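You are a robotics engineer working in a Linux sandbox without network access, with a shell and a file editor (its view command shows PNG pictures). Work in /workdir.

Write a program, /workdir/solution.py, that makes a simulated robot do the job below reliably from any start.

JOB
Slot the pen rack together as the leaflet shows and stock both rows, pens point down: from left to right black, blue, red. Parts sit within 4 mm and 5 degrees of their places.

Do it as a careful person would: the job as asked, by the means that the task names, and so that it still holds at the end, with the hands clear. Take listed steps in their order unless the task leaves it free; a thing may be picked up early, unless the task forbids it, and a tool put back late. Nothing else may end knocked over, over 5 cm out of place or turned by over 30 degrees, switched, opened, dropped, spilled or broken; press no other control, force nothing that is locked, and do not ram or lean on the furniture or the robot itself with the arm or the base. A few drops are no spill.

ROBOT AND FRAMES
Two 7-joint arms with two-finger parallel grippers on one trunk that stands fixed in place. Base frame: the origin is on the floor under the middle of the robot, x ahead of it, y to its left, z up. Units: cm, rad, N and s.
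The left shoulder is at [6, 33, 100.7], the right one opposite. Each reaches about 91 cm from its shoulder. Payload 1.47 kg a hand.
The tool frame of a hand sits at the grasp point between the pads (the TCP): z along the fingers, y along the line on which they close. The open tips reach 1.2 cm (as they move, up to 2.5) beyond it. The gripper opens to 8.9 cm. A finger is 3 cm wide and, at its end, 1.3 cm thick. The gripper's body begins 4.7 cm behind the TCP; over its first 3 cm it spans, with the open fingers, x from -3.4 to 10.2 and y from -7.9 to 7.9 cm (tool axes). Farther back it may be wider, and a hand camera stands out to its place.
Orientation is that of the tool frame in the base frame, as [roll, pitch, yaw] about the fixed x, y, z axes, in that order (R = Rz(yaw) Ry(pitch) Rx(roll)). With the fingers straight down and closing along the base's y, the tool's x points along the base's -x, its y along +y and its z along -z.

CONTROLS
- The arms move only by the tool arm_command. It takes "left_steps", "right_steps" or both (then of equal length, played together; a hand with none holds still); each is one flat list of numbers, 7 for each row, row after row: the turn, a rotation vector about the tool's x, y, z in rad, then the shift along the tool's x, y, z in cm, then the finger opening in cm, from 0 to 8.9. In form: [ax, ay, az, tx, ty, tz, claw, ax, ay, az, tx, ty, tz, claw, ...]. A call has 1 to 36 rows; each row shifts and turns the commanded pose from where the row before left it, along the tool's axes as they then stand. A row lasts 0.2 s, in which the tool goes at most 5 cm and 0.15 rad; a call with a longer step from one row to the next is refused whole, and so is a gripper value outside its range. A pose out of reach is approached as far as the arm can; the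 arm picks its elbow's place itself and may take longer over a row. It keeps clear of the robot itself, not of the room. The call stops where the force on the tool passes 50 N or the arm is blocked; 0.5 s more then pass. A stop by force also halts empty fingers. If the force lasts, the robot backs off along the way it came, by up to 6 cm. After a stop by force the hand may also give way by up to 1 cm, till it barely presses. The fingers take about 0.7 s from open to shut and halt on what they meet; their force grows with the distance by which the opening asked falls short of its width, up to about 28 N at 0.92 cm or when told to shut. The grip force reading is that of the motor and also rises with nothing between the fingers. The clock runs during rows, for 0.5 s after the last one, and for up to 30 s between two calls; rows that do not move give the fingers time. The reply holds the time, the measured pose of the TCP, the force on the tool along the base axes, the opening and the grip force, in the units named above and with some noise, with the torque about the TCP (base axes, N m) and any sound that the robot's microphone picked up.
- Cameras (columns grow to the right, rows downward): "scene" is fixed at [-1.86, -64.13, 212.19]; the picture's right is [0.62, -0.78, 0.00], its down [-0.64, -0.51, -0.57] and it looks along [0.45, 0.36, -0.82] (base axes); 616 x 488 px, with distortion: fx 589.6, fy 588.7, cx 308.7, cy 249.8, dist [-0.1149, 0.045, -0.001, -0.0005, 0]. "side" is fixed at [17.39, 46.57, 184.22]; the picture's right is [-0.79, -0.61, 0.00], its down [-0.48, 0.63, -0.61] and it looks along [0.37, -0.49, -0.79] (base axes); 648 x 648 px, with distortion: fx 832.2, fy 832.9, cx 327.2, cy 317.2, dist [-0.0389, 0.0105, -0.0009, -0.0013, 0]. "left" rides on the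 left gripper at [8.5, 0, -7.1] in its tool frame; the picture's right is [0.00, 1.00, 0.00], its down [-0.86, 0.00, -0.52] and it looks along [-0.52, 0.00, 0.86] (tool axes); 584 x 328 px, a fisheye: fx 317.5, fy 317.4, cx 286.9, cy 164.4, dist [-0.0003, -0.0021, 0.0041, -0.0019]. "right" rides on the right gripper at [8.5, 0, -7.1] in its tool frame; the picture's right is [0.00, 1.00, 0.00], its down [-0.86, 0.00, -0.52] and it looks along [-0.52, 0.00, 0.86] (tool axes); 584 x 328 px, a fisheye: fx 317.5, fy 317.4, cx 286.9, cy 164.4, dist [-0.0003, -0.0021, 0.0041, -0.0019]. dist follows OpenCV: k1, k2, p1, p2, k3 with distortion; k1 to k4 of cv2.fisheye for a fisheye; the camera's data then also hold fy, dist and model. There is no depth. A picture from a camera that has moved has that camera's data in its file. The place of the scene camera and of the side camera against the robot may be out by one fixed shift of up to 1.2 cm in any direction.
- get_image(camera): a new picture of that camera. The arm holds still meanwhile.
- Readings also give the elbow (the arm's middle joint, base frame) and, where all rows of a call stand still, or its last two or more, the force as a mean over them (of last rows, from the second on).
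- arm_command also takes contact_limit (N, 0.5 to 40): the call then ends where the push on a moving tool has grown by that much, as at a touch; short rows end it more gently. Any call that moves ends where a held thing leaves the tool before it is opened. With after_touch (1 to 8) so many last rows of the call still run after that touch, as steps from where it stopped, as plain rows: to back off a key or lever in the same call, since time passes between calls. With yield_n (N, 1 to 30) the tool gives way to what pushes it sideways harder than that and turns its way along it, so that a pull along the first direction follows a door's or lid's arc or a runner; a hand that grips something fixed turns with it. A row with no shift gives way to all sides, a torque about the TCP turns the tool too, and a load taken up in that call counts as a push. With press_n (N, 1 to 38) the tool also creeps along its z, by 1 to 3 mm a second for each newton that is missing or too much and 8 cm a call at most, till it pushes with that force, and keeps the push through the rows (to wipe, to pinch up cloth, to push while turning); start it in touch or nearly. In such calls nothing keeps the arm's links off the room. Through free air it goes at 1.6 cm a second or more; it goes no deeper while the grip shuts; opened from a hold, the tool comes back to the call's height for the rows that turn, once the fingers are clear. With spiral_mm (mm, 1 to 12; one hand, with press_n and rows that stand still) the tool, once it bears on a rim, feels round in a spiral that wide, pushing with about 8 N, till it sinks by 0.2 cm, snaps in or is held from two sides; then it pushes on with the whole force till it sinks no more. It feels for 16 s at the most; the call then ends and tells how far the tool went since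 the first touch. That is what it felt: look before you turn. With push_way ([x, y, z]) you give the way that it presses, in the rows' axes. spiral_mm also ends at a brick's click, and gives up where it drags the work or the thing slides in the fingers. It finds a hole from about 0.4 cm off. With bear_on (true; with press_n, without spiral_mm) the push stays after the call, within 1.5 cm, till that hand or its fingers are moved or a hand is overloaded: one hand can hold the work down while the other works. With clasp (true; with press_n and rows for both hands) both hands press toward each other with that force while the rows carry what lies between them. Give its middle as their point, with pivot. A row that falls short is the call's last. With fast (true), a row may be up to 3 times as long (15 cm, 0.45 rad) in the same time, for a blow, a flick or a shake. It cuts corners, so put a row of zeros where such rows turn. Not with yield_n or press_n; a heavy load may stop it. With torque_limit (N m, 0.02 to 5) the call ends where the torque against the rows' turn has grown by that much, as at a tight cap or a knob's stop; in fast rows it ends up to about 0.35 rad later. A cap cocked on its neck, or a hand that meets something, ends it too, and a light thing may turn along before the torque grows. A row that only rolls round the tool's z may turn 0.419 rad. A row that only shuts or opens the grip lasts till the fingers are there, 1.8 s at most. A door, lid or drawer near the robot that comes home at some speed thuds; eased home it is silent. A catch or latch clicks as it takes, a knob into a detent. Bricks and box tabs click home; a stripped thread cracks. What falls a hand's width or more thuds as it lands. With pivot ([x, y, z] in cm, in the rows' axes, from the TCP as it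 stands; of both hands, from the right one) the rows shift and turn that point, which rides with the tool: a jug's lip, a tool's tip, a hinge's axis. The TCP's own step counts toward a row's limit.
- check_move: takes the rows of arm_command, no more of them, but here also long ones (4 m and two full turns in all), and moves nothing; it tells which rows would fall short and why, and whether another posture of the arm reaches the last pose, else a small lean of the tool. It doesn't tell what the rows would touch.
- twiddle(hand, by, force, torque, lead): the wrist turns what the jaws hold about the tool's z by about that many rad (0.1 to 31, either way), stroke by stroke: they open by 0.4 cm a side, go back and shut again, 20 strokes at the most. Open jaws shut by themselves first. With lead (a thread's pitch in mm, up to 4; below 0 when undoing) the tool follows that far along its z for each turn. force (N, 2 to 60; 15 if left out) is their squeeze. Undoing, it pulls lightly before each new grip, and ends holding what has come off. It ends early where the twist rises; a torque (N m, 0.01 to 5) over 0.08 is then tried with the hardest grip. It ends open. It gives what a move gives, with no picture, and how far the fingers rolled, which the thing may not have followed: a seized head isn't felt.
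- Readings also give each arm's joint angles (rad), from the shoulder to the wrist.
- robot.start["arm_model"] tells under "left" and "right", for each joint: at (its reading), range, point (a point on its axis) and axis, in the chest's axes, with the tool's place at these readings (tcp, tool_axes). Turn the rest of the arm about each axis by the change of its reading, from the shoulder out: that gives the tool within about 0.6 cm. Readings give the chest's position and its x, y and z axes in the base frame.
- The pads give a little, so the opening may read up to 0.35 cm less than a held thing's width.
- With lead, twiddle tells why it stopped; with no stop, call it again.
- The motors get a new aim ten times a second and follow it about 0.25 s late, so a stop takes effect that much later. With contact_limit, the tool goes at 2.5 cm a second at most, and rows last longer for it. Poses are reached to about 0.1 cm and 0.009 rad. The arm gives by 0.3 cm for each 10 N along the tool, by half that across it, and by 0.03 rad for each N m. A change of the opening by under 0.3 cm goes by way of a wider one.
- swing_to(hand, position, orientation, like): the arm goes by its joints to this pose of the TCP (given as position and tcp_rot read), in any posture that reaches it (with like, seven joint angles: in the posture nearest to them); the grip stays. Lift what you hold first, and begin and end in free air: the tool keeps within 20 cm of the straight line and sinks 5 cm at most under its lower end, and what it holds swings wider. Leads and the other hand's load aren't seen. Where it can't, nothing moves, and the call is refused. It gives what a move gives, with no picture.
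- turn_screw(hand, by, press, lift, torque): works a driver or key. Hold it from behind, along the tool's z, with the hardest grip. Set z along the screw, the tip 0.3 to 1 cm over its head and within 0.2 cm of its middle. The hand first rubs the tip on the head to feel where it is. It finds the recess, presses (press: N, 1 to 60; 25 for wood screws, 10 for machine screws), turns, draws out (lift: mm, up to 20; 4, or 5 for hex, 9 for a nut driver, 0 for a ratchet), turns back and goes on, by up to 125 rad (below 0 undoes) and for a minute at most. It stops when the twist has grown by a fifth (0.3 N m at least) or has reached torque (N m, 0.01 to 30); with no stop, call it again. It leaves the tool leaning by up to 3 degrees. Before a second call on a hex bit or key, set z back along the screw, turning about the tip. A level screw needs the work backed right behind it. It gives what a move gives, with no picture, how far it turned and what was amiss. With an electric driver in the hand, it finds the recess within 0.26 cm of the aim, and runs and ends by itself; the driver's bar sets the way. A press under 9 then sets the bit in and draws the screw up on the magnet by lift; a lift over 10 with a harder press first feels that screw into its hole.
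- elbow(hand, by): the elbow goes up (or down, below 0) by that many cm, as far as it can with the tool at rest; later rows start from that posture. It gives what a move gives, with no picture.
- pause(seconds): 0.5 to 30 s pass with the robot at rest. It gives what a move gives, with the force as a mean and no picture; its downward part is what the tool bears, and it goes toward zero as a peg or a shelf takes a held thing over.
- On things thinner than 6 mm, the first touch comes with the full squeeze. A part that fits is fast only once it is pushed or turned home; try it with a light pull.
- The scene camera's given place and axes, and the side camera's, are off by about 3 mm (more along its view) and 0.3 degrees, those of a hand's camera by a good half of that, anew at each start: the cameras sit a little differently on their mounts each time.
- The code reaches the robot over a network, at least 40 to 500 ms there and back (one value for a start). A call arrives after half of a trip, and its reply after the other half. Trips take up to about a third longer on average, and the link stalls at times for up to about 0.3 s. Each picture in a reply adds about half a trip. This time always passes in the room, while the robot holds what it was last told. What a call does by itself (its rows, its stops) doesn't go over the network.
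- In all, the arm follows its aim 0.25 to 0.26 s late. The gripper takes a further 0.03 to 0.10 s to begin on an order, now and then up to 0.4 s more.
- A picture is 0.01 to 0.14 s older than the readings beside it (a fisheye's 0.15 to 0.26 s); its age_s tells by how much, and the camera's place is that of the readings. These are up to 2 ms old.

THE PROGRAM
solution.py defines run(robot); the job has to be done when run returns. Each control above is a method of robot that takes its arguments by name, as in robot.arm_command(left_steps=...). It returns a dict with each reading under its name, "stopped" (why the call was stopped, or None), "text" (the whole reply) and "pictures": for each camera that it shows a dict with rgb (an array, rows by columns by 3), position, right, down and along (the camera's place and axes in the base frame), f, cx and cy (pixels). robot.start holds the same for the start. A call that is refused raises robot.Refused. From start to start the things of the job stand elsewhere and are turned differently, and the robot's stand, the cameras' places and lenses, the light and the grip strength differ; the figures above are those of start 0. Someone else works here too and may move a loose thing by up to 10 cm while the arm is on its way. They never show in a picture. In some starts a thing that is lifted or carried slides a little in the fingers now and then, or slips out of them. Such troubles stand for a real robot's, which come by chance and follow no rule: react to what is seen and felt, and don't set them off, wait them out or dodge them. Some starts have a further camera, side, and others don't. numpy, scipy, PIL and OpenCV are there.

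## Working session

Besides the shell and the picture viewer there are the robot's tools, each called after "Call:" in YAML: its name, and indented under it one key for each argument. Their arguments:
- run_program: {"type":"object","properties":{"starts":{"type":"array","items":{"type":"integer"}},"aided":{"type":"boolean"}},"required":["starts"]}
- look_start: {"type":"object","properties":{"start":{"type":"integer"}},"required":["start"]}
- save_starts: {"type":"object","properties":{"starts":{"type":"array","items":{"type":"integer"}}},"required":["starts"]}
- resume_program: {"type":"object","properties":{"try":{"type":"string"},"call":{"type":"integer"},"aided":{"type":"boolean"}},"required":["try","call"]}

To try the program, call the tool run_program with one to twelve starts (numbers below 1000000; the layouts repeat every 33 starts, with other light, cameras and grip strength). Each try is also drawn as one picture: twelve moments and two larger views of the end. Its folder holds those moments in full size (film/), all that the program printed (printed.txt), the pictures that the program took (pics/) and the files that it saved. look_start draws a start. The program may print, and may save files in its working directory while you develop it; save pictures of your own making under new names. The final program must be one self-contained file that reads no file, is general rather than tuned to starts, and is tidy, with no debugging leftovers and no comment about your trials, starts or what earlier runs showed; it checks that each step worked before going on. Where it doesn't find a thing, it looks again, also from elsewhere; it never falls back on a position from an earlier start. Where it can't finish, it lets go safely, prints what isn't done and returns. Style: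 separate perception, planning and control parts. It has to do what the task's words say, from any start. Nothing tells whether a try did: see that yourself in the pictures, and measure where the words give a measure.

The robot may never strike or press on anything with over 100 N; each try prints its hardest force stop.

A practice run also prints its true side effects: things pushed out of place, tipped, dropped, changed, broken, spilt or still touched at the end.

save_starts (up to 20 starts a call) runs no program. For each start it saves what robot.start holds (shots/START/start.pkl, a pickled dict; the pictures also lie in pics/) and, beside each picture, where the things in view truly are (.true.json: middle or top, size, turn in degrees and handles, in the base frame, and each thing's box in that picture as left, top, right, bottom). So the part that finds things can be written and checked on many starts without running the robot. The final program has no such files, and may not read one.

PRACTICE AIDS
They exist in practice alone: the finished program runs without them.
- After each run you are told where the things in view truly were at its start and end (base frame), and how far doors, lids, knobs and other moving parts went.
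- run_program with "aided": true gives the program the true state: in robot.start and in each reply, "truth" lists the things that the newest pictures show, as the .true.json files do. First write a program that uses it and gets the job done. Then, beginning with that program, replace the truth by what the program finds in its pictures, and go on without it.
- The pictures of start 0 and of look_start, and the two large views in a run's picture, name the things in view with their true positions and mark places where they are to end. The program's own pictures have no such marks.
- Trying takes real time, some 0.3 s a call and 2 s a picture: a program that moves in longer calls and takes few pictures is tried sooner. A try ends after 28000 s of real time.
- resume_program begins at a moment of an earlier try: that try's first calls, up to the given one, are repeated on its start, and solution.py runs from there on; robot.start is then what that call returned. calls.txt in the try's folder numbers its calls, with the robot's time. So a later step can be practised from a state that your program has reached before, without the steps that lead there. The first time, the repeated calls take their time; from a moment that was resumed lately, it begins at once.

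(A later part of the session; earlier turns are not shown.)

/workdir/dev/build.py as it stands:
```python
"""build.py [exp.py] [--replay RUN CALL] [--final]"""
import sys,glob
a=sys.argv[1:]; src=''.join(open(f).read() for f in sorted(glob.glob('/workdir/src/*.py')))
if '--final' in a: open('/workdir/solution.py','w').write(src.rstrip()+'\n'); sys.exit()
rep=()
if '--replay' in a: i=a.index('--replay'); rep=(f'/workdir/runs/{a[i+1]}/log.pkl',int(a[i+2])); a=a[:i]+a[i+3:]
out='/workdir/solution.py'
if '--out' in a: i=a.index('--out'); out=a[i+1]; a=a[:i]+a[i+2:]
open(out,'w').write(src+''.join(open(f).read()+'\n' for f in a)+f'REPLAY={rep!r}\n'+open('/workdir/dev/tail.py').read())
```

View /workdir/v/a.png

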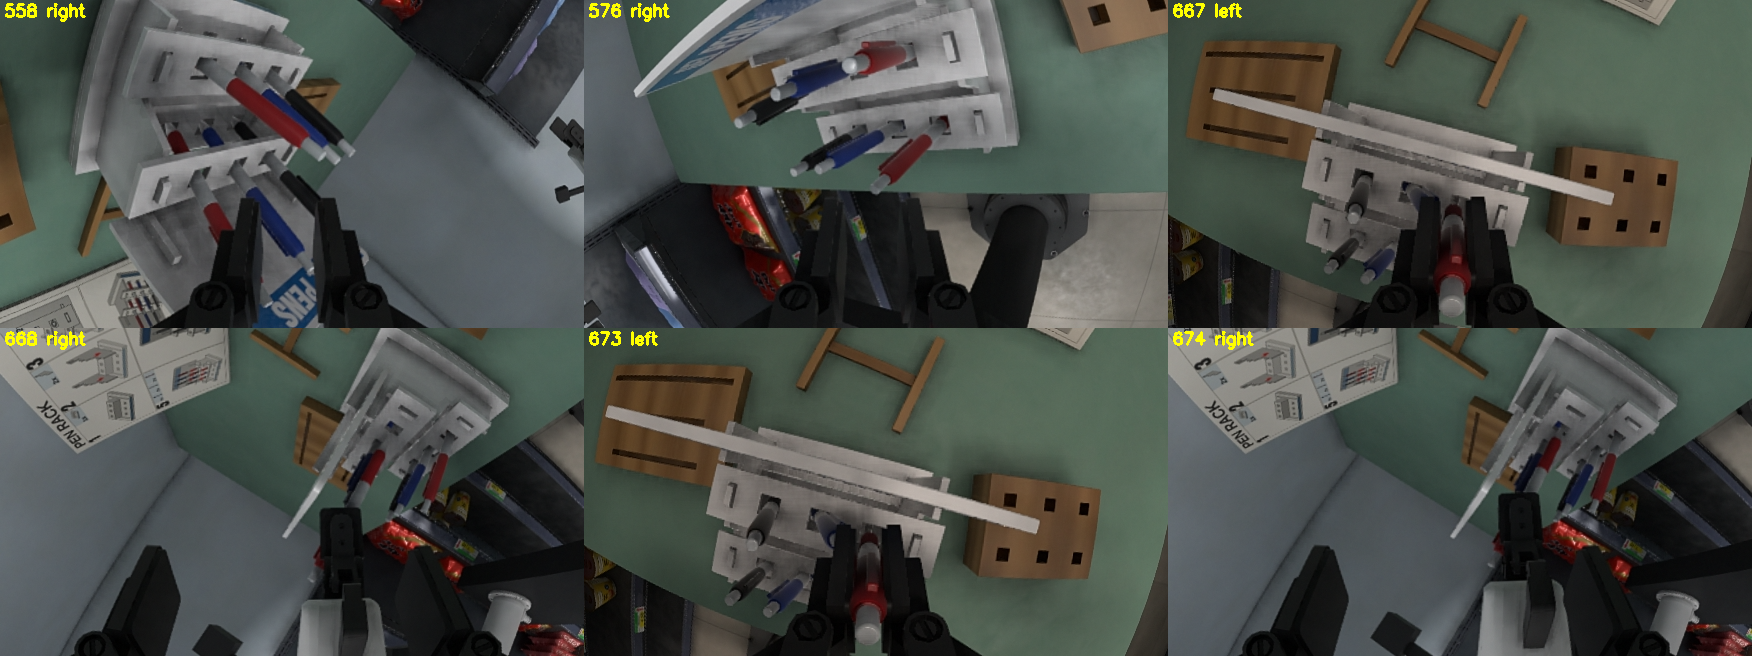

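```bash
cd /workdir && wc -l src/* dev/tail.py dev/build.py && cat src/00_head.py src/10_geometry.py src/20_shapes.py
```

```text
    26 src/00_head.py
   228 src/10_geometry.py
   242 src/20_shapes.py
   261 src/30_vision.py
   145 src/35_find.py
   183 src/36_strays.py
   334 src/38_scene.py
    96 src/40_body.py
   121 src/45_plan.py
   269 src/46_grasp.py
    91 src/47_order.py
   148 src/50_control.py
   194 src/55_arms.py
   223 src/57_handle.py
   101 src/60_job.py
    74 dev/tail.py
     9 dev/build.py
  2745 total
"""Assemble the slot-together pen rack and stock it with pens.

Lengths are in cm, forces in N and angles in degrees unless a name says otherwise.
Poses are 4 x 4 matrices in the robot's base frame.
"""

import contextlib
import functools
import itertools
import math

import cv2
import numpy as np
from scipy.ndimage import distance_transform_edt, gaussian_filter, maximum_filter
from scipy.sparse.csgraph import dijkstra
from scipy.spatial.transform import Rotation


class Trouble(Exception):
    """A step did not work; the message says what was seen or felt."""


class Blocked(Trouble):
    """An arm has no way to where it should go; nothing has moved."""


# ======================================================================
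# Geometry
# ======================================================================

X, Y, Z = np.eye(3)
RANDOM = np.random.default_rng(0)


def unit(v):
    v = np.asarray(v, float)
    return v / np.maximum(np.linalg.norm(v, axis=-1, keepdims=True), 1e-12)


def turn(vector):
    """Rotation matrix of a rotation vector."""
    angle = math.sqrt(vector[0] ** 2 + vector[1] ** 2 + vector[2] ** 2)
    if angle < 1e-12:
        return np.eye(3)
    x, y, z = vector[0] / angle, vector[1] / angle, vector[2] / angle
    k = np.array([[0, -z, y], [z, 0, -x], [-y, x, 0]])
    return np.eye(3) + math.sin(angle) * k + (1 - math.cos(angle)) * k @ k


def turn_vector(rotation):
    """Rotation vector of a rotation matrix."""
    skew = np.array([rotation[2, 1] - rotation[1, 2], rotation[0, 2] - rotation[2, 0],
                     rotation[1, 0] - rotation[0, 1]]) / 2
    sine, cosine = math.sqrt(skew @ skew), (np.trace(rotation) - 1) / 2
    if cosine < -0.99:
        return Rotation.from_matrix(rotation).as_rotvec()
    return skew if sine < 1e-9 else skew * math.atan2(sine, cosine) / sine


def pose(rotation=None, position=(0, 0, 0)):
    result = np.eye(4)
    if rotation is not None:
        result[:3, :3] = rotation
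    result[:3, 3] = position
    return result


def shift(x=0.0, y=0.0, z=0.0):
    return pose(None, (x, y, z))


def spin(axis, degrees):
    return pose(turn(np.asarray(axis, float) * math.radians(degrees)))


def inverse(frame):
    return pose(frame[:3, :3].T, -frame[:3, :3].T @ frame[:3, 3])


def squared(frame):
    """The frame with its rounding errors taken out."""
    left, _, right = np.linalg.svd(frame[:3, :3])
    return pose(left @ right, frame[:3, 3])


def moved(frame, offset):
    """The frame shifted along the base axes."""
    return pose(frame[:3, :3], frame[:3, 3] + offset)


def apply(frame, points):
    return np.asarray(points, float) @ frame[:3, :3].T + frame[:3, 3]


def as_frame(twist):
    """Small motion [shift, rotation vector] as a frame."""
    return pose(turn(twist[3:]), twist[:3])


def as_twist(frame):
    return np.concatenate([frame[:3, 3], turn_vector(frame[:3, :3])])


def line(a, b, step, degrees):
    """Poses along the straight way from a to b, both included, at most a step and an angle apart."""
    twist = as_twist(inverse(a) @ b)
    count = max(1, math.ceil(max(np.linalg.norm(twist[:3]) / step, math.degrees(np.linalg.norm(twist[3:])) / degrees)))
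    shares = np.linspace(0, 1, count + 1)[:, None]
    rotations = Rotation.from_rotvec(shares * twist[3:]).as_matrix()
    return a @ frames_from(rotations[..., 0], rotations[..., 2], shares * twist[:3])


def gap_between(a, b):
    """Distance in cm and angle in degrees between two poses."""
    twist = as_twist(inverse(a) @ b)
    return np.array([np.linalg.norm(twist[:3]), math.degrees(np.linalg.norm(twist[3:]))])


def angles_between(first, second):
    """Angles in degrees between each of a stack of poses and each of another."""
    return np.degrees(np.arccos(np.clip((np.einsum("aij,bij->ab", first[:, :3, :3], second[:, :3, :3]) - 1) / 2, -1, 1)))


def heading(vector):
    return math.degrees(math.atan2(vector[1], vector[0]))


def slant(vector):
    """Angle in degrees between a direction and straight up."""
    return math.degrees(math.acos(np.clip(unit(vector)[2], -1, 1)))


def wrap(degrees):
    return (degrees + 180) % 360 - 180


def hand_pose(position, azimuth, tilt=0.0, roll=0.0):
    """Tool pose with the fingers down and the camera side toward the azimuth.

    Tilt swings the fingers toward the camera side, roll swings them along the closing line.
    """
    return shift(*position) @ spin(Z, azimuth) @ spin(X, 180) @ spin(Y, tilt) @ spin(X, roll)


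class Boxes:
    """A set of oriented boxes, for hiding edges and for clearance checks."""

    def __init__(self, frames=(), halves=()):
        self.frames = np.reshape(np.array(frames, float), (-1, 4, 4))
        self.halves = np.reshape(np.array(halves, float), (-1, 3))

    @classmethod
    def spanning(cls, *spans):
        """Axis-aligned boxes, each given as (x0, x1, y0, y1, z0, z1)."""
        spans = np.reshape(np.array(spans, float), (-1, 3, 2))
        return cls([shift(*middle) for middle in spans.mean(2)], abs(spans[..., 1] - spans[..., 0]) / 2)

    @classmethod
    def joined(cls, sets):
        sets = [cls()] + list(sets)
        return cls(np.concatenate([s.frames for s in sets]), np.concatenate([s.halves for s in sets]))

    def placed(self, frame):
        return Boxes(frame @ self.frames, self.halves)

    @property
    def middle(self):
        return np.average(self.frames[:, :3, 3], 0, self.halves.prod(1))

    @property
    def lowest(self):
        return (self.frames[:, 2, 3] - (abs(self.frames[:, 2, :3]) * self.halves).sum(1)).min()

    def local(self, points):
        """Points in each box's axes: boxes by points by 3."""
        return (points[None] - self.frames[:, None, :3, 3]) @ self.frames[:, :3, :3]

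    def holds(self, points):
        """Which points lie in a box."""
        return (abs(self.local(points)) <= self.halves[:, None]).all(2).any(0)

    def hides(self, points, eye, slack=0.04):
        """Which points have a box between them and the eye."""
        if not len(self.frames) or not len(points):
            return np.zeros(len(points), bool)
        start, end = self.local(points), self.local(eye[None])
        halves = self.halves[:, None] - slack
        outside = (abs(end) > halves).any(2)
        way = end - start
        way[abs(way) < 1e-9] = 1e-9
        low, high = (-halves - start) / way, (halves - start) / way
        enter, leave = np.minimum(low, high).max(2), np.maximum(low, high).min(2)
        return ((enter < leave) & (leave > 0) & (enter < 1) & outside).any(0)

    def distances(self, eye, rays):
        """How far each ray from the eye goes before it meets a box; boxes around the eye do not count."""
        result = np.full(rays.shape[:-1], np.inf)
        for frame, half, start in zip(self.frames, self.halves, self.local(eye[None])[:, 0]):
            near = rays @ (frame[:3, 3] - eye) > math.sqrt(start @ start - half @ half) if start @ start > half @ half else result > 0
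            way = rays[near] @ frame[:3, :3] + 1e-12
            enter, leave = ((-half * np.sign(way) - start) / way).max(1), ((half * np.sign(way) - start) / way).min(1)
            result[near] = np.minimum(result[near], np.where((enter < leave) & (enter > 0), enter, np.inf))
        return result

    def grown(self, margin):
        return Boxes(self.frames, self.halves + margin)

    def swept(self, way):
        """The boxes widened to cover a shift."""
        frames = self.frames.copy()
        frames[:, :3, 3] += way / 2
        return Boxes(frames, self.halves + abs(way @ self.frames[:, :3, :3]) / 2)

    def gaps(self, frames, halves, cap=3.5):
        """For boxes given as frames (..., 4, 4) and halves (..., 3): the room to this set, up to cap."""
        shape = frames.shape[:-2]
        frames, halves = frames.reshape(-1, 4, 4), np.broadcast_to(halves, shape + (3,)).reshape(-1, 3)
        result, back = np.full(len(frames), cap), self.frames[:, :3, :3].transpose(0, 2, 1)
        reach = np.linalg.norm(halves, axis=1) + cap
        for first in range(0, len(frames), 400):
            centres = back @ frames[first:first + 400, :3, 3].T - back @ self.frames[:, :3, 3:]
            excess = np.maximum(abs(centres) - self.halves[..., None], 0)
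            mine, near = np.nonzero((excess * excess).sum(1) < reach[first:first + 400] ** 2)
            rotations = np.ascontiguousarray((back[mine] @ frames[first + near, :3, :3]).transpose(1, 2, 0))
            np.minimum.at(result, first + near, separation(rotations, centres[mine, :, near].T, self.halves[mine].T, halves[first + near].T))
        return result.reshape(shape)


def separation(r, t, a, b):
    """Widest gap along a separating axis between pairs of boxes; below 0 they overlap.

    The second box is turned by r and shifted by t against the first, a and b are their halves, and the last axis counts the pairs.
    """
    size, t, a, b = abs(r), np.ascontiguousarray(t)[:, None], np.ascontiguousarray(a)[:, None], np.ascontiguousarray(b)[None]
    faces_a = abs(t) - a - (size * b).sum(1, keepdims=True)
    faces_b = abs((r * t).sum(0, keepdims=True)) - b - (size * a).sum(0, keepdims=True)
    i, j = [1, 2, 0], [2, 0, 1]
    edges = (abs(t[j] * r[i] - t[i] * r[j]) - a[i] * size[j] - a[j] * size[i]
             - b[:, i] * size[:, j] - b[:, j] * size[:, i] - 1e-4) / np.sqrt(1.0001 - r * r)
    return np.maximum(np.maximum(faces_a.max((0, 1)), faces_b.max((0, 1))), edges.max((0, 1)))


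def frames_from(x_axes, z_axes, positions):
    """A stack of poses from stacks of axes and positions."""
    frames = np.zeros((len(positions), 4, 4))
    frames[:, :3] = np.stack([x_axes, np.cross(z_axes, x_axes), z_axes, positions], -1)
    frames[:, 3, 3] = 1
    return frames


def dot(a, b):
    return (a * b).sum(-1, keepdims=True)


# ======================================================================
# The things: their shapes, and where they belong in the rack
# ======================================================================

class Shape:
    """A rigid thing in its own axes: boxes that fill it and samples along its edges.

    Each sample has the direction of its edge, the normals of the broad and of the narrow face
    that meet there, and the way across the narrow face to the edge on its other side.
    """

    def __init__(self, colour, *spans, spacing=0.45):
        self.colour, self.boxes, self.spacing = colour, Boxes.spanning(*spans), spacing
        self.middle = self.boxes.middle if spans else np.zeros(3)
        self.points, self.along, self.broad, self.narrow, self.across = (np.zeros((0, 3)) for _ in range(5))

    def add_edge(self, a, b, broad, narrow, depth):
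        a, b = np.array(a, float), np.array(b, float)
        length = np.linalg.norm(b - a)
        if length < 0.3:
            return
        end = min(0.25, length / 2)
        count = int((length - 2 * end) / self.spacing) + 1
        spots = np.linspace(end, length - end, count) if count > 1 else np.array([length / 2])
        direction = (b - a) / length
        self.points = np.vstack([self.points, a + spots[:, None] * direction])
        for name, value in (("along", direction), ("broad", broad), ("narrow", narrow),
                            ("across", -depth * np.asarray(broad))):
            setattr(self, name, np.vstack([getattr(self, name), np.tile(value, (count, 1))]))

    def add_rim(self, corners, normal, depth, hole=False):
        """A closed outline on a broad face; its walls reach depth behind that face."""
        corners = np.array(corners, float)
        following = np.roll(corners, -1, 0)
        sense = np.sign(np.cross(corners, following).sum(0) @ normal) * (-1 if hole else 1)
        for a, b in zip(corners, following):
            self.add_edge(a, b, normal, sense * np.cross(unit(b - a), normal), depth)

    def add_block(self, x0, x1, y0, y1, z0, z1):
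        """Top rim and upright edges of a block."""
        corners = [(x0, y0, z1), (x1, y0, z1), (x1, y1, z1), (x0, y1, z1)]
        self.add_rim(corners, Z, z1 - z0)
        for x, y, _ in corners:
            self.add_edge((x, y, z0), (x, y, z1), X * np.sign(2 * x - x0 - x1), Y * np.sign(2 * y - y0 - y1), x1 - x0)

    def add_sheet(self, corners, normal, holes=()):
        """Both rims of a flat part and of its holes, and its sharp corners; these are given in its middle plane."""
        corners = np.array(corners, float)
        for side in (normal, -normal):
            self.add_rim(corners + side * SHEET / 2, side, SHEET)
            for hole in holes:
                self.add_rim(np.array(hole) + side * SHEET / 2, side, SHEET, hole=True)
        legs = np.roll(corners, -1, 0) - corners
        axis = normal * np.sign(np.cross(corners, legs).sum(0) @ normal)
        for corner, before, after in zip(corners, np.roll(legs, 1, 0), legs):
            if np.cross(unit(before), unit(after)) @ axis > 0.9:
                self.add_edge(corner - normal * SHEET / 2, corner + normal * SHEET / 2, np.cross(unit(before), axis),
                              np.cross(unit(after), axis), np.linalg.norm(after))

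    def edges(self, eye):
        """Edge samples turned to the eye: points, directions, ways inward, whether they are contours,
        and the way across the narrow face where that face shows."""
        ray = eye - self.points
        broad, narrow = dot(self.broad, ray)[:, 0] > 0, dot(self.narrow, ray)[:, 0] > 0
        shown = broad | narrow
        return [values[shown] for values in (self.points, self.along, -self.broad - self.narrow, broad != narrow,
                                             self.across * narrow[:, None])]


class RoundShape:
    """A turned thing along its z axis, given as (height, radius) pairs, with heights where its colour changes."""

    colour = "any"

    def __init__(self, profile, bands, *spans):
        heights, radii = np.array(profile, float).T
        self.boxes = Boxes.spanning(*spans)
        self.middle = self.boxes.middle
        self.heights = np.arange(heights[0] + 0.3, heights[-1] - 0.2, 0.3)
        self.radii = np.interp(self.heights, heights, radii)
        self.arcs = np.array([(*band, angle) for band in bands for angle in (-0.35, 0, 0.35)]
                             + [(*profile[-1], angle) for angle in np.linspace(1.7, 2 * math.pi - 1.7, 7)])

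    def edges(self, eye):
        near = unit([eye[0], eye[1], 0])
        side = np.cross(Z, near)
        flanks = [self.heights[:, None] * Z + sign * self.radii[:, None] * side for sign in (1, -1)]
        height, radius, angle = self.arcs.T[..., None]
        points = np.vstack(flanks + [height * Z + radius * (np.cos(angle) * near + np.sin(angle) * side)])
        along = np.vstack([np.tile(Z, (2 * len(self.heights), 1)), np.cos(angle) * side - np.sin(angle) * near])
        return points, along, points * [-1, -1, 0], np.ones(len(points), bool), np.zeros_like(points)


def centred(x, y, length, width, z):
    return [(x + sx * length / 2, y + sy * width / 2, z) for sx, sy in ((-1, -1), (1, -1), (1, 1), (-1, 1))]


SHEET = 0.5                                  # thickness of all flat parts
SLAB_TOP, STEP_TOP, GROOVE_FLOOR = 2.0, 5.4, 0.6
GROOVE_Y, GROOVE_LENGTH = 6.61, 13.02
SIDE_LENGTH, SIDE_HEIGHT = 12.9, 12.4
ROW_X = (-3.95, 1.65)                        # front row, back row
SHOULDER_Z = (5.38, 8.8)                     # where the plates rest on a side panel
TAB_LENGTH, TAB_HEIGHT = 1.6, 1.0
COLUMN_Y = (3.6, 0.0, -3.6)                  # left to right, seen from the front
HOLE, POCKET_DEPTH = 1.46, 1.0
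RISER_X, FORK_X, FORK_FLOOR, NOTCH_DEPTH = 3.93, 5.04, 10.24, 2.0
PLATE_WIDTH, PLATE_LENGTH = 3.8, 16.6
HEADER_LENGTH, HEADER_HEIGHT = 17.6, 12.5
PEN_LENGTH = 14.2
COLOURS = ("black", "blue", "red")


def base_shape():
    slab, step = (-7.55, 7.55, -8.5, 8.5, 0, SLAB_TOP), (-0.54, 3.83, -5.8, 5.8, SLAB_TOP, STEP_TOP)
    shape = Shape("white", slab, step)
    shape.add_block(*slab)
    shape.add_block(*step)
    for y in (GROOVE_Y, -GROOVE_Y):
        shape.add_rim(centred(0, y, GROOVE_LENGTH, 0.62, SLAB_TOP), Z, SLAB_TOP - GROOVE_FLOOR, hole=True)
    for (x, z), y in itertools.product(zip(ROW_X, (SLAB_TOP, STEP_TOP)), COLUMN_Y):
        shape.add_rim(centred(x, y, HOLE, HOLE, z), Z, POCKET_DEPTH, hole=True)
    return shape


def side_shape():
    """Origin in the middle of the bottom edge, x toward the fork."""
    end, half, (low, high), top = SIDE_LENGTH / 2, SHEET / 2, SHOULDER_Z, SIDE_HEIGHT
    riser, near, far = RISER_X, FORK_X - 0.3, FORK_X + 0.3
    tabs = [(x - TAB_LENGTH / 2, x + TAB_LENGTH / 2, z, z + TAB_HEIGHT) for x, z in zip(ROW_X, SHOULDER_Z)]
    pieces = [(-end, end, 0, low), (-0.85, end, low, high), (riser, end, high, FORK_FLOOR),
              (riser, near, FORK_FLOOR, top), (far, end, FORK_FLOOR, top)] + tabs
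    shape = Shape("white", *[(x0, x1, -half, half, z0, z1) for x0, x1, z0, z1 in pieces], spacing=0.35)

    def over(x0, x1, z0, z1):
        return [(x0, z0), (x0, z1 - 0.2), (x0 + 0.2, z1), (x1 - 0.2, z1), (x1, z1 - 0.2), (x1, z0)]

    fork = [(near - 0.13, top), (near, top - 0.13), (near, FORK_FLOOR), (far, FORK_FLOOR), (far, top - 0.13), (far + 0.13, top)]
    outline = ([(-end, 0), (-end, low)] + over(*tabs[0]) + [(-1.66, low), (-0.83, high)] + over(*tabs[1])
               + [(riser, high), (riser, top)] + fork + [(end, top), (end, 0)])
    shape.add_sheet([(x, 0, z) for x, z in outline], Y)
    return shape


def plate_shape():
    """Origin in the very middle, y along its length."""
    x, y, z = PLATE_WIDTH / 2, PLATE_LENGTH / 2, SHEET / 2
    shape = Shape("white", (-x, x, -y, y, -z, z), spacing=0.35)
    holes = [centred(0, at, HOLE, HOLE, 0) for at in COLUMN_Y] + [centred(0, at, 1.72, 0.62, 0) for at in (GROOVE_Y, -GROOVE_Y)]
    shape.add_sheet(centred(0, 0, PLATE_WIDTH, PLATE_LENGTH, 0), Z, holes)
    return shape


def header_shape():
    """Origin in the middle of the bottom edge, x toward its back."""
    end, top, half = HEADER_LENGTH / 2, HEADER_HEIGHT, SHEET / 2
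    shape = Shape("white", (-half, half, -end, end, 0, top))
    inner, outer = GROOVE_Y - 0.32, GROOVE_Y + 0.32
    left = [(inner, 0), (inner, NOTCH_DEPTH), (outer, NOTCH_DEPTH), (outer, 0), (end, 0),
            (end, top - 0.7), (end - 0.25, top - 0.25), (end - 0.7, top)]
    shape.add_sheet([(0, y, z) for y, z in left + [(-y, z) for y, z in reversed(left)]], X)
    return shape


def block_shape(depth, width, height):
    span = (-depth / 2, depth / 2, -width / 2, width / 2, 0, height)
    shape = Shape("wood", span)
    shape.add_block(*span)
    return shape


BASE, SIDE, PLATE, HEADER = base_shape(), side_shape(), plate_shape(), header_shape()
HOLDER, PEN_BLOCK = block_shape(12.5, 20.0, 2.0), block_shape(9.0, 12.5, 5.0)
PEN = RoundShape([(0, 0.1), (1.55, 0.45), (2.0, 0.5), (12.9, 0.51), (13.05, 0.3), (PEN_LENGTH, 0.3)],
                 [(1.55, 0.45), (5.05, 0.5), (7.82, 0.5), (13.05, 0.3)],
                 (-0.55, 0.55, -0.55, 0.55, 0, 13.05), (-0.3, 0.3, -0.3, 0.3, 13.05, PEN_LENGTH))
LEAFLET = Shape("white")                     # origin in the middle of its front foot, x toward its back
LEAFLET.boxes = Boxes([spin(Y, 25) @ shift(1, 0, 15)], [(1.5, 21.5, 15.5)])
SPINS = {SIDE: [0], HEADER: [0], PLATE: [0, 180], PEN: range(0, 360, 15)}      # turns about z that leave a part the same


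def aligned(shape, frame, target):
    """Of the poses that leave a part as it is, the one nearest to the target."""
    return min((frame @ spin(Z, angle) for angle in SPINS[shape]), key=lambda option: gap_between(option, target)[1])


def misfit(shape, frame, target):
    """A part's pose in the axes of the target, as a shift in cm and a turn in degrees."""
    error = as_twist(inverse(target) @ aligned(shape, frame, target))
    return error[:3], np.degrees(error[3:]) * [1, 1, shape is not PEN]


def sits(shape, frame, target, lean=5):
    """Whether a part is all the way down at a place in a stand; a pen has play in its hole."""
    offset, angles = misfit(shape, frame, target)
    return (abs(offset) < ((0.9, 0.9, 0.6) if shape is PEN else (0.4, 0.6, 0.35))).all() and max(abs(angles)) < (12 if shape is PEN else lean)


class Seat:
    """A part's place in the axes of the base, whose x runs from its front to its back.

    Ends are the points of the part that must find their openings, and guides the seats of the parts that have
    these openings (None for the base). Over its place, the part reaches them at the height entry,
    and is clear of the rack at the height clear.
    """

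    def __init__(self, name, shape, frame, ends, guides, entry, clear=None, colour=None):
        self.name, self.shape, self.frame, self.ends, self.guides = name, shape, frame, np.array(ends, float), guides
        self.entry, self.clear, self.colour = entry, clear or entry, colour
        self.hover, self.kind = self.clear + 1.2, (shape, colour)


def rack_steps():
    """The seats, step by step as in the leaflet."""
    corners, slots = np.outer((1, -1), SIDE_LENGTH / 2 * X), np.outer((1, -1), GROOVE_Y * Y)
    sides = [Seat(f"{name} side panel", SIDE, shift(0, y, GROOVE_FLOOR), corners, [None, None], SLAB_TOP - GROOVE_FLOOR)
             for name, y in (("left", GROOVE_Y), ("right", -GROOVE_Y))]
    plates = [Seat(f"{name} hole plate", PLATE, shift(x, 0, GROOVE_FLOOR + z + SHEET / 2), slots - SHEET / 2 * Z, sides, TAB_HEIGHT)
              for name, x, z in zip(("front", "back"), ROW_X, SHOULDER_Z)]
    header = Seat("header", HEADER, shift(FORK_X, 0, GROOVE_FLOOR + FORK_FLOOR - NOTCH_DEPTH), slots, sides,
                  NOTCH_DEPTH, NOTCH_DEPTH + SIDE_HEIGHT - FORK_FLOOR)
    pens = [Seat(f"{colour} pen of the {name} row", PEN, shift(x, y, floor), [(0, 0, 0)], [plate],
                 plate.frame[2, 3] + SHEET / 2 - floor, colour=colour)
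            for name, x, floor, plate in (("back", ROW_X[1], STEP_TOP - POCKET_DEPTH, plates[1]),
                                          ("front", ROW_X[0], SLAB_TOP - POCKET_DEPTH, plates[0]))
            for colour, y in zip(COLOURS, COLUMN_Y)]
    return [sides, plates, [header], pens[:3], pens[3:]]


STEPS = rack_steps()
SEATS = [seat for step in STEPS for seat in step]

# Places in the axes of the panel holder and of the pen block.
HOLDER_SLOTS = [shift(x, 0, 0.6) for x in (-4.5, 0.0, 4.5)]
SLOT_TURNS = {SIDE: (90, -90), HEADER: (0, 180)}
BLOCK_HOLES = [shift(x, y, 0.6) for x in (-2.4, 2.4) for y in (4.2, 0.0, -4.2)]
HOLDER_ROOM = Boxes.spanning(*[(x - 0.4, x + 0.4 + lean, -end, end, 2, 13)
                               for x, end, lean in ((-4.5, 6.6, 0), (0, 6.6, 0), (4.5, 8.9, 0.7))])
BLOCK_ROOM = Boxes.joined(PEN.boxes.placed(hole) for hole in BLOCK_HOLES)
REST_HEIGHT = 1.2
```

```bash
cd /workdir && cat src/57_handle.py src/60_job.py
```

```text
# ======================================================================
# Control: taking, passing and putting down
# ======================================================================

class Handling:
    """Grips parts and lets go of them."""

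    def __init__(self, eyes):
        self.eyes, self.arms, self.scene = eyes, eyes.arms, eyes.scene

    def reach_for(self, transfer, known=()):
        """Bring the open fingers before a part, looking on the way; returns how far off they stand."""
        hand, part = transfer.hand, transfer.part
        views = [*known, *self.eyes.inspect(hand, [part], 1 if part.on_table or part.carrier else 2, known)]
        self.scene.confirm_loose(part, views)
        hand.grip(transfer.grasp.opening)
        far = RISE[part.shape] + 1.5 * (part.shape is SIDE and part.carrier is not None)
        self.arms.travel(hand, moved(transfer.tool, far * transfer.approach))
        self.scene.confirm_loose(part, views + [hand.look()])
        return far

    def close_on(self, transfer, far):
        """Feel the way in and shut the fingers; if they don't get the part, they go back out."""
        hand, grasp, goal, approach = transfer.hand, transfer.grasp, transfer.tool, transfer.approach
        fine = grasp.opening - grasp.width < 0.8
        hand.settle(moved(goal, (0.8 if fine else far) * approach), rounds=3 if fine else 1)
        touched = hand.feel(moved(goal, 0.5 * approach), step=0.45) if grasp.deeper and not fine else False
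        touched = touched or hand.feel(moved(goal, -grasp.deeper * approach), step=0.1 if fine or grasp.deeper else 0.45)
        note('at', tw(inverse(goal) @ hand.tool), touched)
        inside = (hand.tool - goal)[:3, 3] @ approach < (0.25 if fine or grasp.deeper else 0.5)
        if inside and touched and grasp.deeper:           # the tips reach further as they close
            hand.go(moved(hand.aim, (0.15 + max(0.0, fingertip(grasp.width) - fingertip(grasp.opening))) * approach), step=0.2)
        if inside:
            hand.grip(0.0)
            note('gripped', hand.gap, hand.force, tw(inverse(goal) @ hand.tool))
            if abs(hand.gap - grasp.width) <= 0.3:
                return
            hand.grip(grasp.opening)
        hand.feel(moved(goal, far * approach), limit=8.0, step=0.3)
        raise Trouble(f"the fingers {'did not close on' if inside else 'met something on the way to'} the {transfer.part.name}")

    def grip(self, transfer, known=()):
        """Get a part between the fingers; a grasp that fails is less likely to be chosen again."""
        note('pick', transfer.part.name, transfer.hand.name, round(transfer.rating, 2), rpy(transfer.grasp.tool), transfer.grasp.width, transfer.grasp.regular, transfer.lift)
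        try:
            self.close_on(transfer, self.reach_for(transfer, known))
        except Trouble:
            transfer.hand.failures.append(transfer.tool)
            raise

    def pick(self, transfer):
        """Take a part from where it stands or lies."""
        hand, part, astray = transfer.hand, transfer.part, transfer.part.astray
        self.arms.park(hand.other)
        if abs(hand.joints[2]) > 0.6:
            self.arms.park(hand)
        self.grip(transfer)
        lifted = moved(hand.aim, RISE[part.shape] * transfer.approach if transfer.lift is None else transfer.lift)
        hand.take_hold(part, transfer.grasp, transfer.frame)
        if astray and hand.feel(lifted, limit=10.0, step=0.3):
            hand.failures.append(hand.tool)
            self.release(hand)
            raise Trouble(f"the {part.name} does not come free")
        hand.go(lifted, self.arms.above(hand, lifted), step=0.8)
        if part.shape is not PEN:
            self.scene.measure(part, [hand.look()])

    def release(self, hand):
        """Open the fingers and take them back the way they came."""
        grasp, part = hand.load.grasp, hand.let_go()
        way = part.frame[:3, :3] @ grasp.approach
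        hand.grip(grasp.opening)
        hand.go(moved(hand.aim, 0.8 * way), step=0.2)
        hand.go(moved(hand.aim, (2.0 if part.shape is PLATE else 4.0) * way), step=1.0)

    def hand_over(self, giver, goals, drop):
        """Pass the held part to the other hand, with a view to its goals."""
        taker, part, old = giver.other, giver.load, giver.load.grasp
        self.arms.park(taker)
        tool, transfer = plan_handover(giver, goals, drop, self.scene.obstacles(part), self.scene.risk_at)
        note('HANDOVER', part.name, giver.name, rpy(tool))
        self.arms.travel(giver, tool)
        giver.berth = taker.berth = 0.3
        try:
            self.grip(transfer, [giver.look()])
            way, frame = part.frame[:3, :3] @ old.approach, transfer.frame
            taker.take_hold(giver.let_go(), transfer.grasp, frame)
            taker.errand = giver.errand
            giver.grip(old.opening)
            giver.go(moved(giver.aim, 0.8 * way), step=0.2)
            giver.go(moved(giver.aim, (RISE[part.shape] - 0.8) * way), step=0.8)
            self.arms.park(giver)
        finally:
            giver.berth = taker.berth = BERTH
        if part.shape is not PEN:
            self.scene.measure(part, [taker.look()])

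    def lay_down(self, hand, goal):
        """Put the held plate level on the table."""
        plate = hand.load
        self.arms.travel(hand, self.arms.above(hand, hand.tool_for(moved(goal, RISE[PLATE] * Z))))
        self.scene.confirm(plate, [hand.look()])
        hand.feel(hand.tool_for(moved(goal, 0.7 * Z)), step=0.45)
        hand.feel(hand.tool_for(moved(goal, -0.3 * Z)), step=0.12)
        note('laid', rpy(plate.frame))
        if plate.frame[2, 3] - goal[2, 3] > 0.4:
            raise Trouble("the plate met something on its way to the table")
        plate.frame = upright(plate.frame, TABLE_Z + SHEET / 2)
        self.release(hand)
        plate.astray = False
        self.scene.confirm(plate, [hand.look()], needed=False)

    def set_aside(self, hand):
        """Lower whatever a hand holds till it touches the table, and let go of it."""
        self.arms.park(hand.other)
        tool = plan_rest(hand, self.scene.bare_places(), self.scene.obstacles(hand.load))
        self.arms.travel(hand, moved(tool, 3.0 * Z))
        hand.feel(moved(tool, -1.0 * Z), step=0.2)
        self.release(hand)


# ======================================================================
# Control: putting a part in
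# ======================================================================

# Where to try in turn against an opening as seen, in cm along the base's x and y.
PROBES = [(0, 0), (0, 0), (0, 0.05), (0, -0.05), (0.06, 0), (0, 0.1), (0, -0.1), (-0.06, 0), (0, 0.15), (0, -0.15),
          (0.12, 0.04), (-0.12, -0.04), (0, 0.2), (0, -0.2)]
POISED, CAUGHT, ENGAGED = -0.27, 0.35, 0.6   # depths of an end that is just over its opening, just in it and safely in it


class Insertion:
    """One hand lowers its part from over a seat into it while the other looks on.

    The ends go in one after the other, the nearer one first, which tilts the wrist toward the shoulder.
    """

    def __init__(self, eyes, hand, seat):
        self.eyes, self.scene, self.hand, self.part, self.seat, self.seen_from = eyes, eyes.scene, hand, hand.load, seat, []
        self.place = aligned(seat.shape, seat.frame, inverse(self.scene.base.frame) @ self.part.frame)
        self.order = np.argsort(np.linalg.norm(self.scene.mouths(seat) - hand.shoulder, axis=1))
        self.ends = apply(inverse(self.place) @ seat.frame, seat.ends)[self.order]

    @property
    def home(self):
        return self.scene.base.frame @ self.place

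    @property
    def mouths(self):
        return self.scene.mouths(self.seat)[self.order]

    @property
    def depths(self):
        """How far each end is in its opening."""
        return (self.mouths - apply(self.part.frame, self.ends))[:, 2]

    def watch(self, anew, needed=False):
        """Measure the part and the rack with both cameras; the free hand finds a new place if asked, or if they don't show."""
        rack = [self.scene.part_in(guide) for guide in self.seat.guides if guide] or [self.scene.base]
        for move in (anew, True, True):
            own = [self.hand.look()]
            if move:
                self.seen_from += self.eyes.inspect(self.hand.other, [self.part] + rack, 1, own + self.seen_from, lowest=82.0)
            views = own + [self.seen_from[-1] if move else self.hand.other.look()]
            if self.scene.measure_rack(views) and self.scene.measure(self.part, views) in (True, needed or None):
                return
        raise Trouble(f"the {self.part.name} and the rack do not show as they should")

    def peck(self, depths, lead, probe):
        """Try to get the leading end into its opening."""
        hand, seat, targets, order = self.hand, self.seat, self.mouths, np.arange(len(self.ends))
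        inward = (0.4, -0.04)[lead] * (seat.shape is SIDE) * unit(targets[-1] - targets[0])      # short of the groove's end
        targets[lead:] += self.scene.base.frame[:3, :2] @ PROBES[probe] + inward
        start = np.where(order < lead, np.minimum(depths, ENGAGED), max(seat.entry - seat.clear, min(depths[lead], 0)) + POISED)
        start = start + (order > lead) * (POISED - ENGAGED)
        finish = np.where(order > lead, POISED, ENGAGED)
        above, inside = (hand.tool_for(line_up(self.home, self.ends, targets - np.outer(each, Z), lead)) for each in (start, finish))
        if probe:
            hand.trim(0.25)
        hand.settle(*[moved(hand.aim, 0.15 * Z)] * (probe > 0), above, rounds=1 if probe or lead else 3)
        hand.feel(inside, limit=2.0, step=0.25 if seat.shape is PEN else 0.07)
        note('peck', lead, probe, (apply(self.part.frame, self.ends) - self.mouths).dot(self.scene.base.frame[:3, :3]).ravel(), hand.force)

    def push_home(self, limit):
        hand, home = self.hand, self.home
        if self.part.frame[2, 3] - home[2, 3] > 0.6:
            hand.feel(hand.tool_for(moved(home, 0.4 * Z)), limit=limit, step=0.3 if self.seat.shape is PEN else 0.15)
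        hand.feel(hand.tool_for(moved(home, -0.4 * Z)), limit=limit, step=0.1)
        note('home', limit, tw(inverse(home) @ self.part.frame), hand.force)

    def lower(self):
        """Look before each move, and end when the part has been pushed home."""
        probes, limits = [0] * len(self.ends), [3.0, 5.0, 8.0, 12.0]
        for attempt in range(30):
            self.watch(anew=attempt % 7 == 6)
            depths = self.depths
            lead = int((depths < CAUGHT).argmax())
            note('depths', depths)
            if depths.min() > self.seat.entry - 0.3 and len(limits) < 4:
                return
            if depths.min() >= CAUGHT and limits:
                self.push_home(limits.pop(0))
                if self.seat.shape is PEN and self.depths[0] > self.seat.entry - 0.75 * POCKET_DEPTH:
                    return                   # its point is in the pocket, and too little of it shows for another look
            elif depths.min() < CAUGHT and probes[lead] < len(PROBES):
                self.peck(depths, lead, probes[lead])
                probes[lead] += 1
            else:
                break
        raise Trouble(f"the {self.seat.name} does not go in")

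    def carry_out(self):
        hand = self.hand
        hand.reserved = hand.boxes(0.5).swept((self.home - self.part.frame)[2, 3] * Z).grown(0.5)
        try:
            self.watch(anew=True, needed=True)
            hover = hand.tool_for(moved(self.home, self.seat.hover * Z))
            hand.go(moved(hover, max(0.0, hand.aim[2, 3] - hover[2, 3]) * Z), hover, step=1.0)
            self.lower()
        finally:
            hand.reserved = Boxes()


# ======================================================================
# The job
# ======================================================================

PATIENCE = 7                                 # setbacks in a row, with no further part in place, before giving up
MOST_PASSES = 4                              # of a part between the hands in one go


class Job:
    def __init__(self, robot):
        self.scene = Scene()
        self.arms = Arms(robot, self.scene)
        self.eyes, self.planner = Eyes(self.arms), Planner(self.scene, self.arms.hands)
        self.handling = Handling(self.eyes)
        self.setbacks = self.most_seated = 0

    def fetch(self):
        transfer, seat = self.planner.next_transfer()
        transfer.hand.errand = seat
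        self.handling.pick(transfer)

    def deliver(self, regrasp=False):
        """Take the held part to where it should go; it changes hands till one has a grasp that will do."""
        for passes in range(MOST_PASSES + 1):
            hand = self.arms.loaded
            part, seat = hand.load, hand.errand
            goals, costs, drop = self.planner.destination(part, seat)
            suitable = part.grasp.regular and (passes or not regrasp)
            goal = self.planner.goal_for(hand, goals, costs, drop) if suitable else None
            if goal is not None:
                self.arms.park(hand.other)
                return self.handling.lay_down(hand, goal) if seat is None else self.fill(hand, seat, goal)
            if passes < MOST_PASSES:
                self.handling.hand_over(hand, goals, drop)
        raise Trouble(f"no hand gets a good grasp of the {part.name}")

    def fill(self, hand, seat, goal):
        """Put the held part into its seat, let go, and see that it sits."""
        part, tool = hand.load, hand.tool_for(goal)
        try:
            self.arms.travel(hand, self.arms.above(hand, moved(tool, seat.hover * Z)))
            Insertion(self.eyes, hand, seat).carry_out()
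        except Trouble:
            hand.failures += [tool] * (hand.load is not None)
            raise
        self.handling.release(hand)
        part.lodge(self.scene.base, seat.frame, seat)
        note('SEATED', seat.name)
        self.check([part], [each.look() for each in self.arms.hands])
        seated = len(self.scene.carried_by(self.scene.base))
        if seated > self.most_seated:
            self.most_seated, self.setbacks, hand.failures, hand.other.failures = seated, 0, [], []

    def check(self, parts, views):
        self.scene.measure_rack(views)
        for seat in self.eyes.verify(parts, views):
            raise Trouble(f"the {seat.name} does not sit in its place")

    def build(self):
        """Go on from the present state to the end, and look the rack over from both sides."""
        if self.arms.loaded is not None:
            self.deliver(regrasp=self.setbacks in (3, 5))
        while self.scene.open_seats():
            self.fetch()
            self.deliver()
        parts = self.scene.carried_by(self.scene.base)
        note('AUDIT')
        self.check(parts, self.eyes.look_around(self.arms.hands, parts))

    def finish(self):
        """Let go of whatever is held, take the hands away, and tell what isn't done."""
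        for hand in sorted(self.arms.hands, key=lambda hand: hand.load is None):
            with contextlib.suppress(Trouble):
                self.arms.withdraw(hand)
                if hand.load is not None:
                    self.handling.set_aside(hand)
                self.arms.park(hand)
        parts = {seat: self.scene.part_in(seat) for seat in SEATS}
        undone = [seat.name for seat, part in parts.items() if part is None or not sits(seat.shape, part.frame, self.scene.home(seat))]
        print(f"Not in place: {', '.join(undone)}." if undone else "The rack is put together and stocked.")

    def work(self):
        for hand in self.arms.hands:
            with contextlib.suppress(Trouble):
                self.arms.wake(hand)
        while self.setbacks < PATIENCE:
            try:
                for hand in self.arms.hands:
                    self.arms.withdraw(hand)
                self.eyes.survey(thorough=self.setbacks > 1)
                self.build()
                break
            except Trouble as trouble:
                note('TROUBLE', trouble)
                print(f"Trouble: {trouble}.")
                self.setbacks += 1
        self.finish()


def run(robot):
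    Job(robot).work()
```

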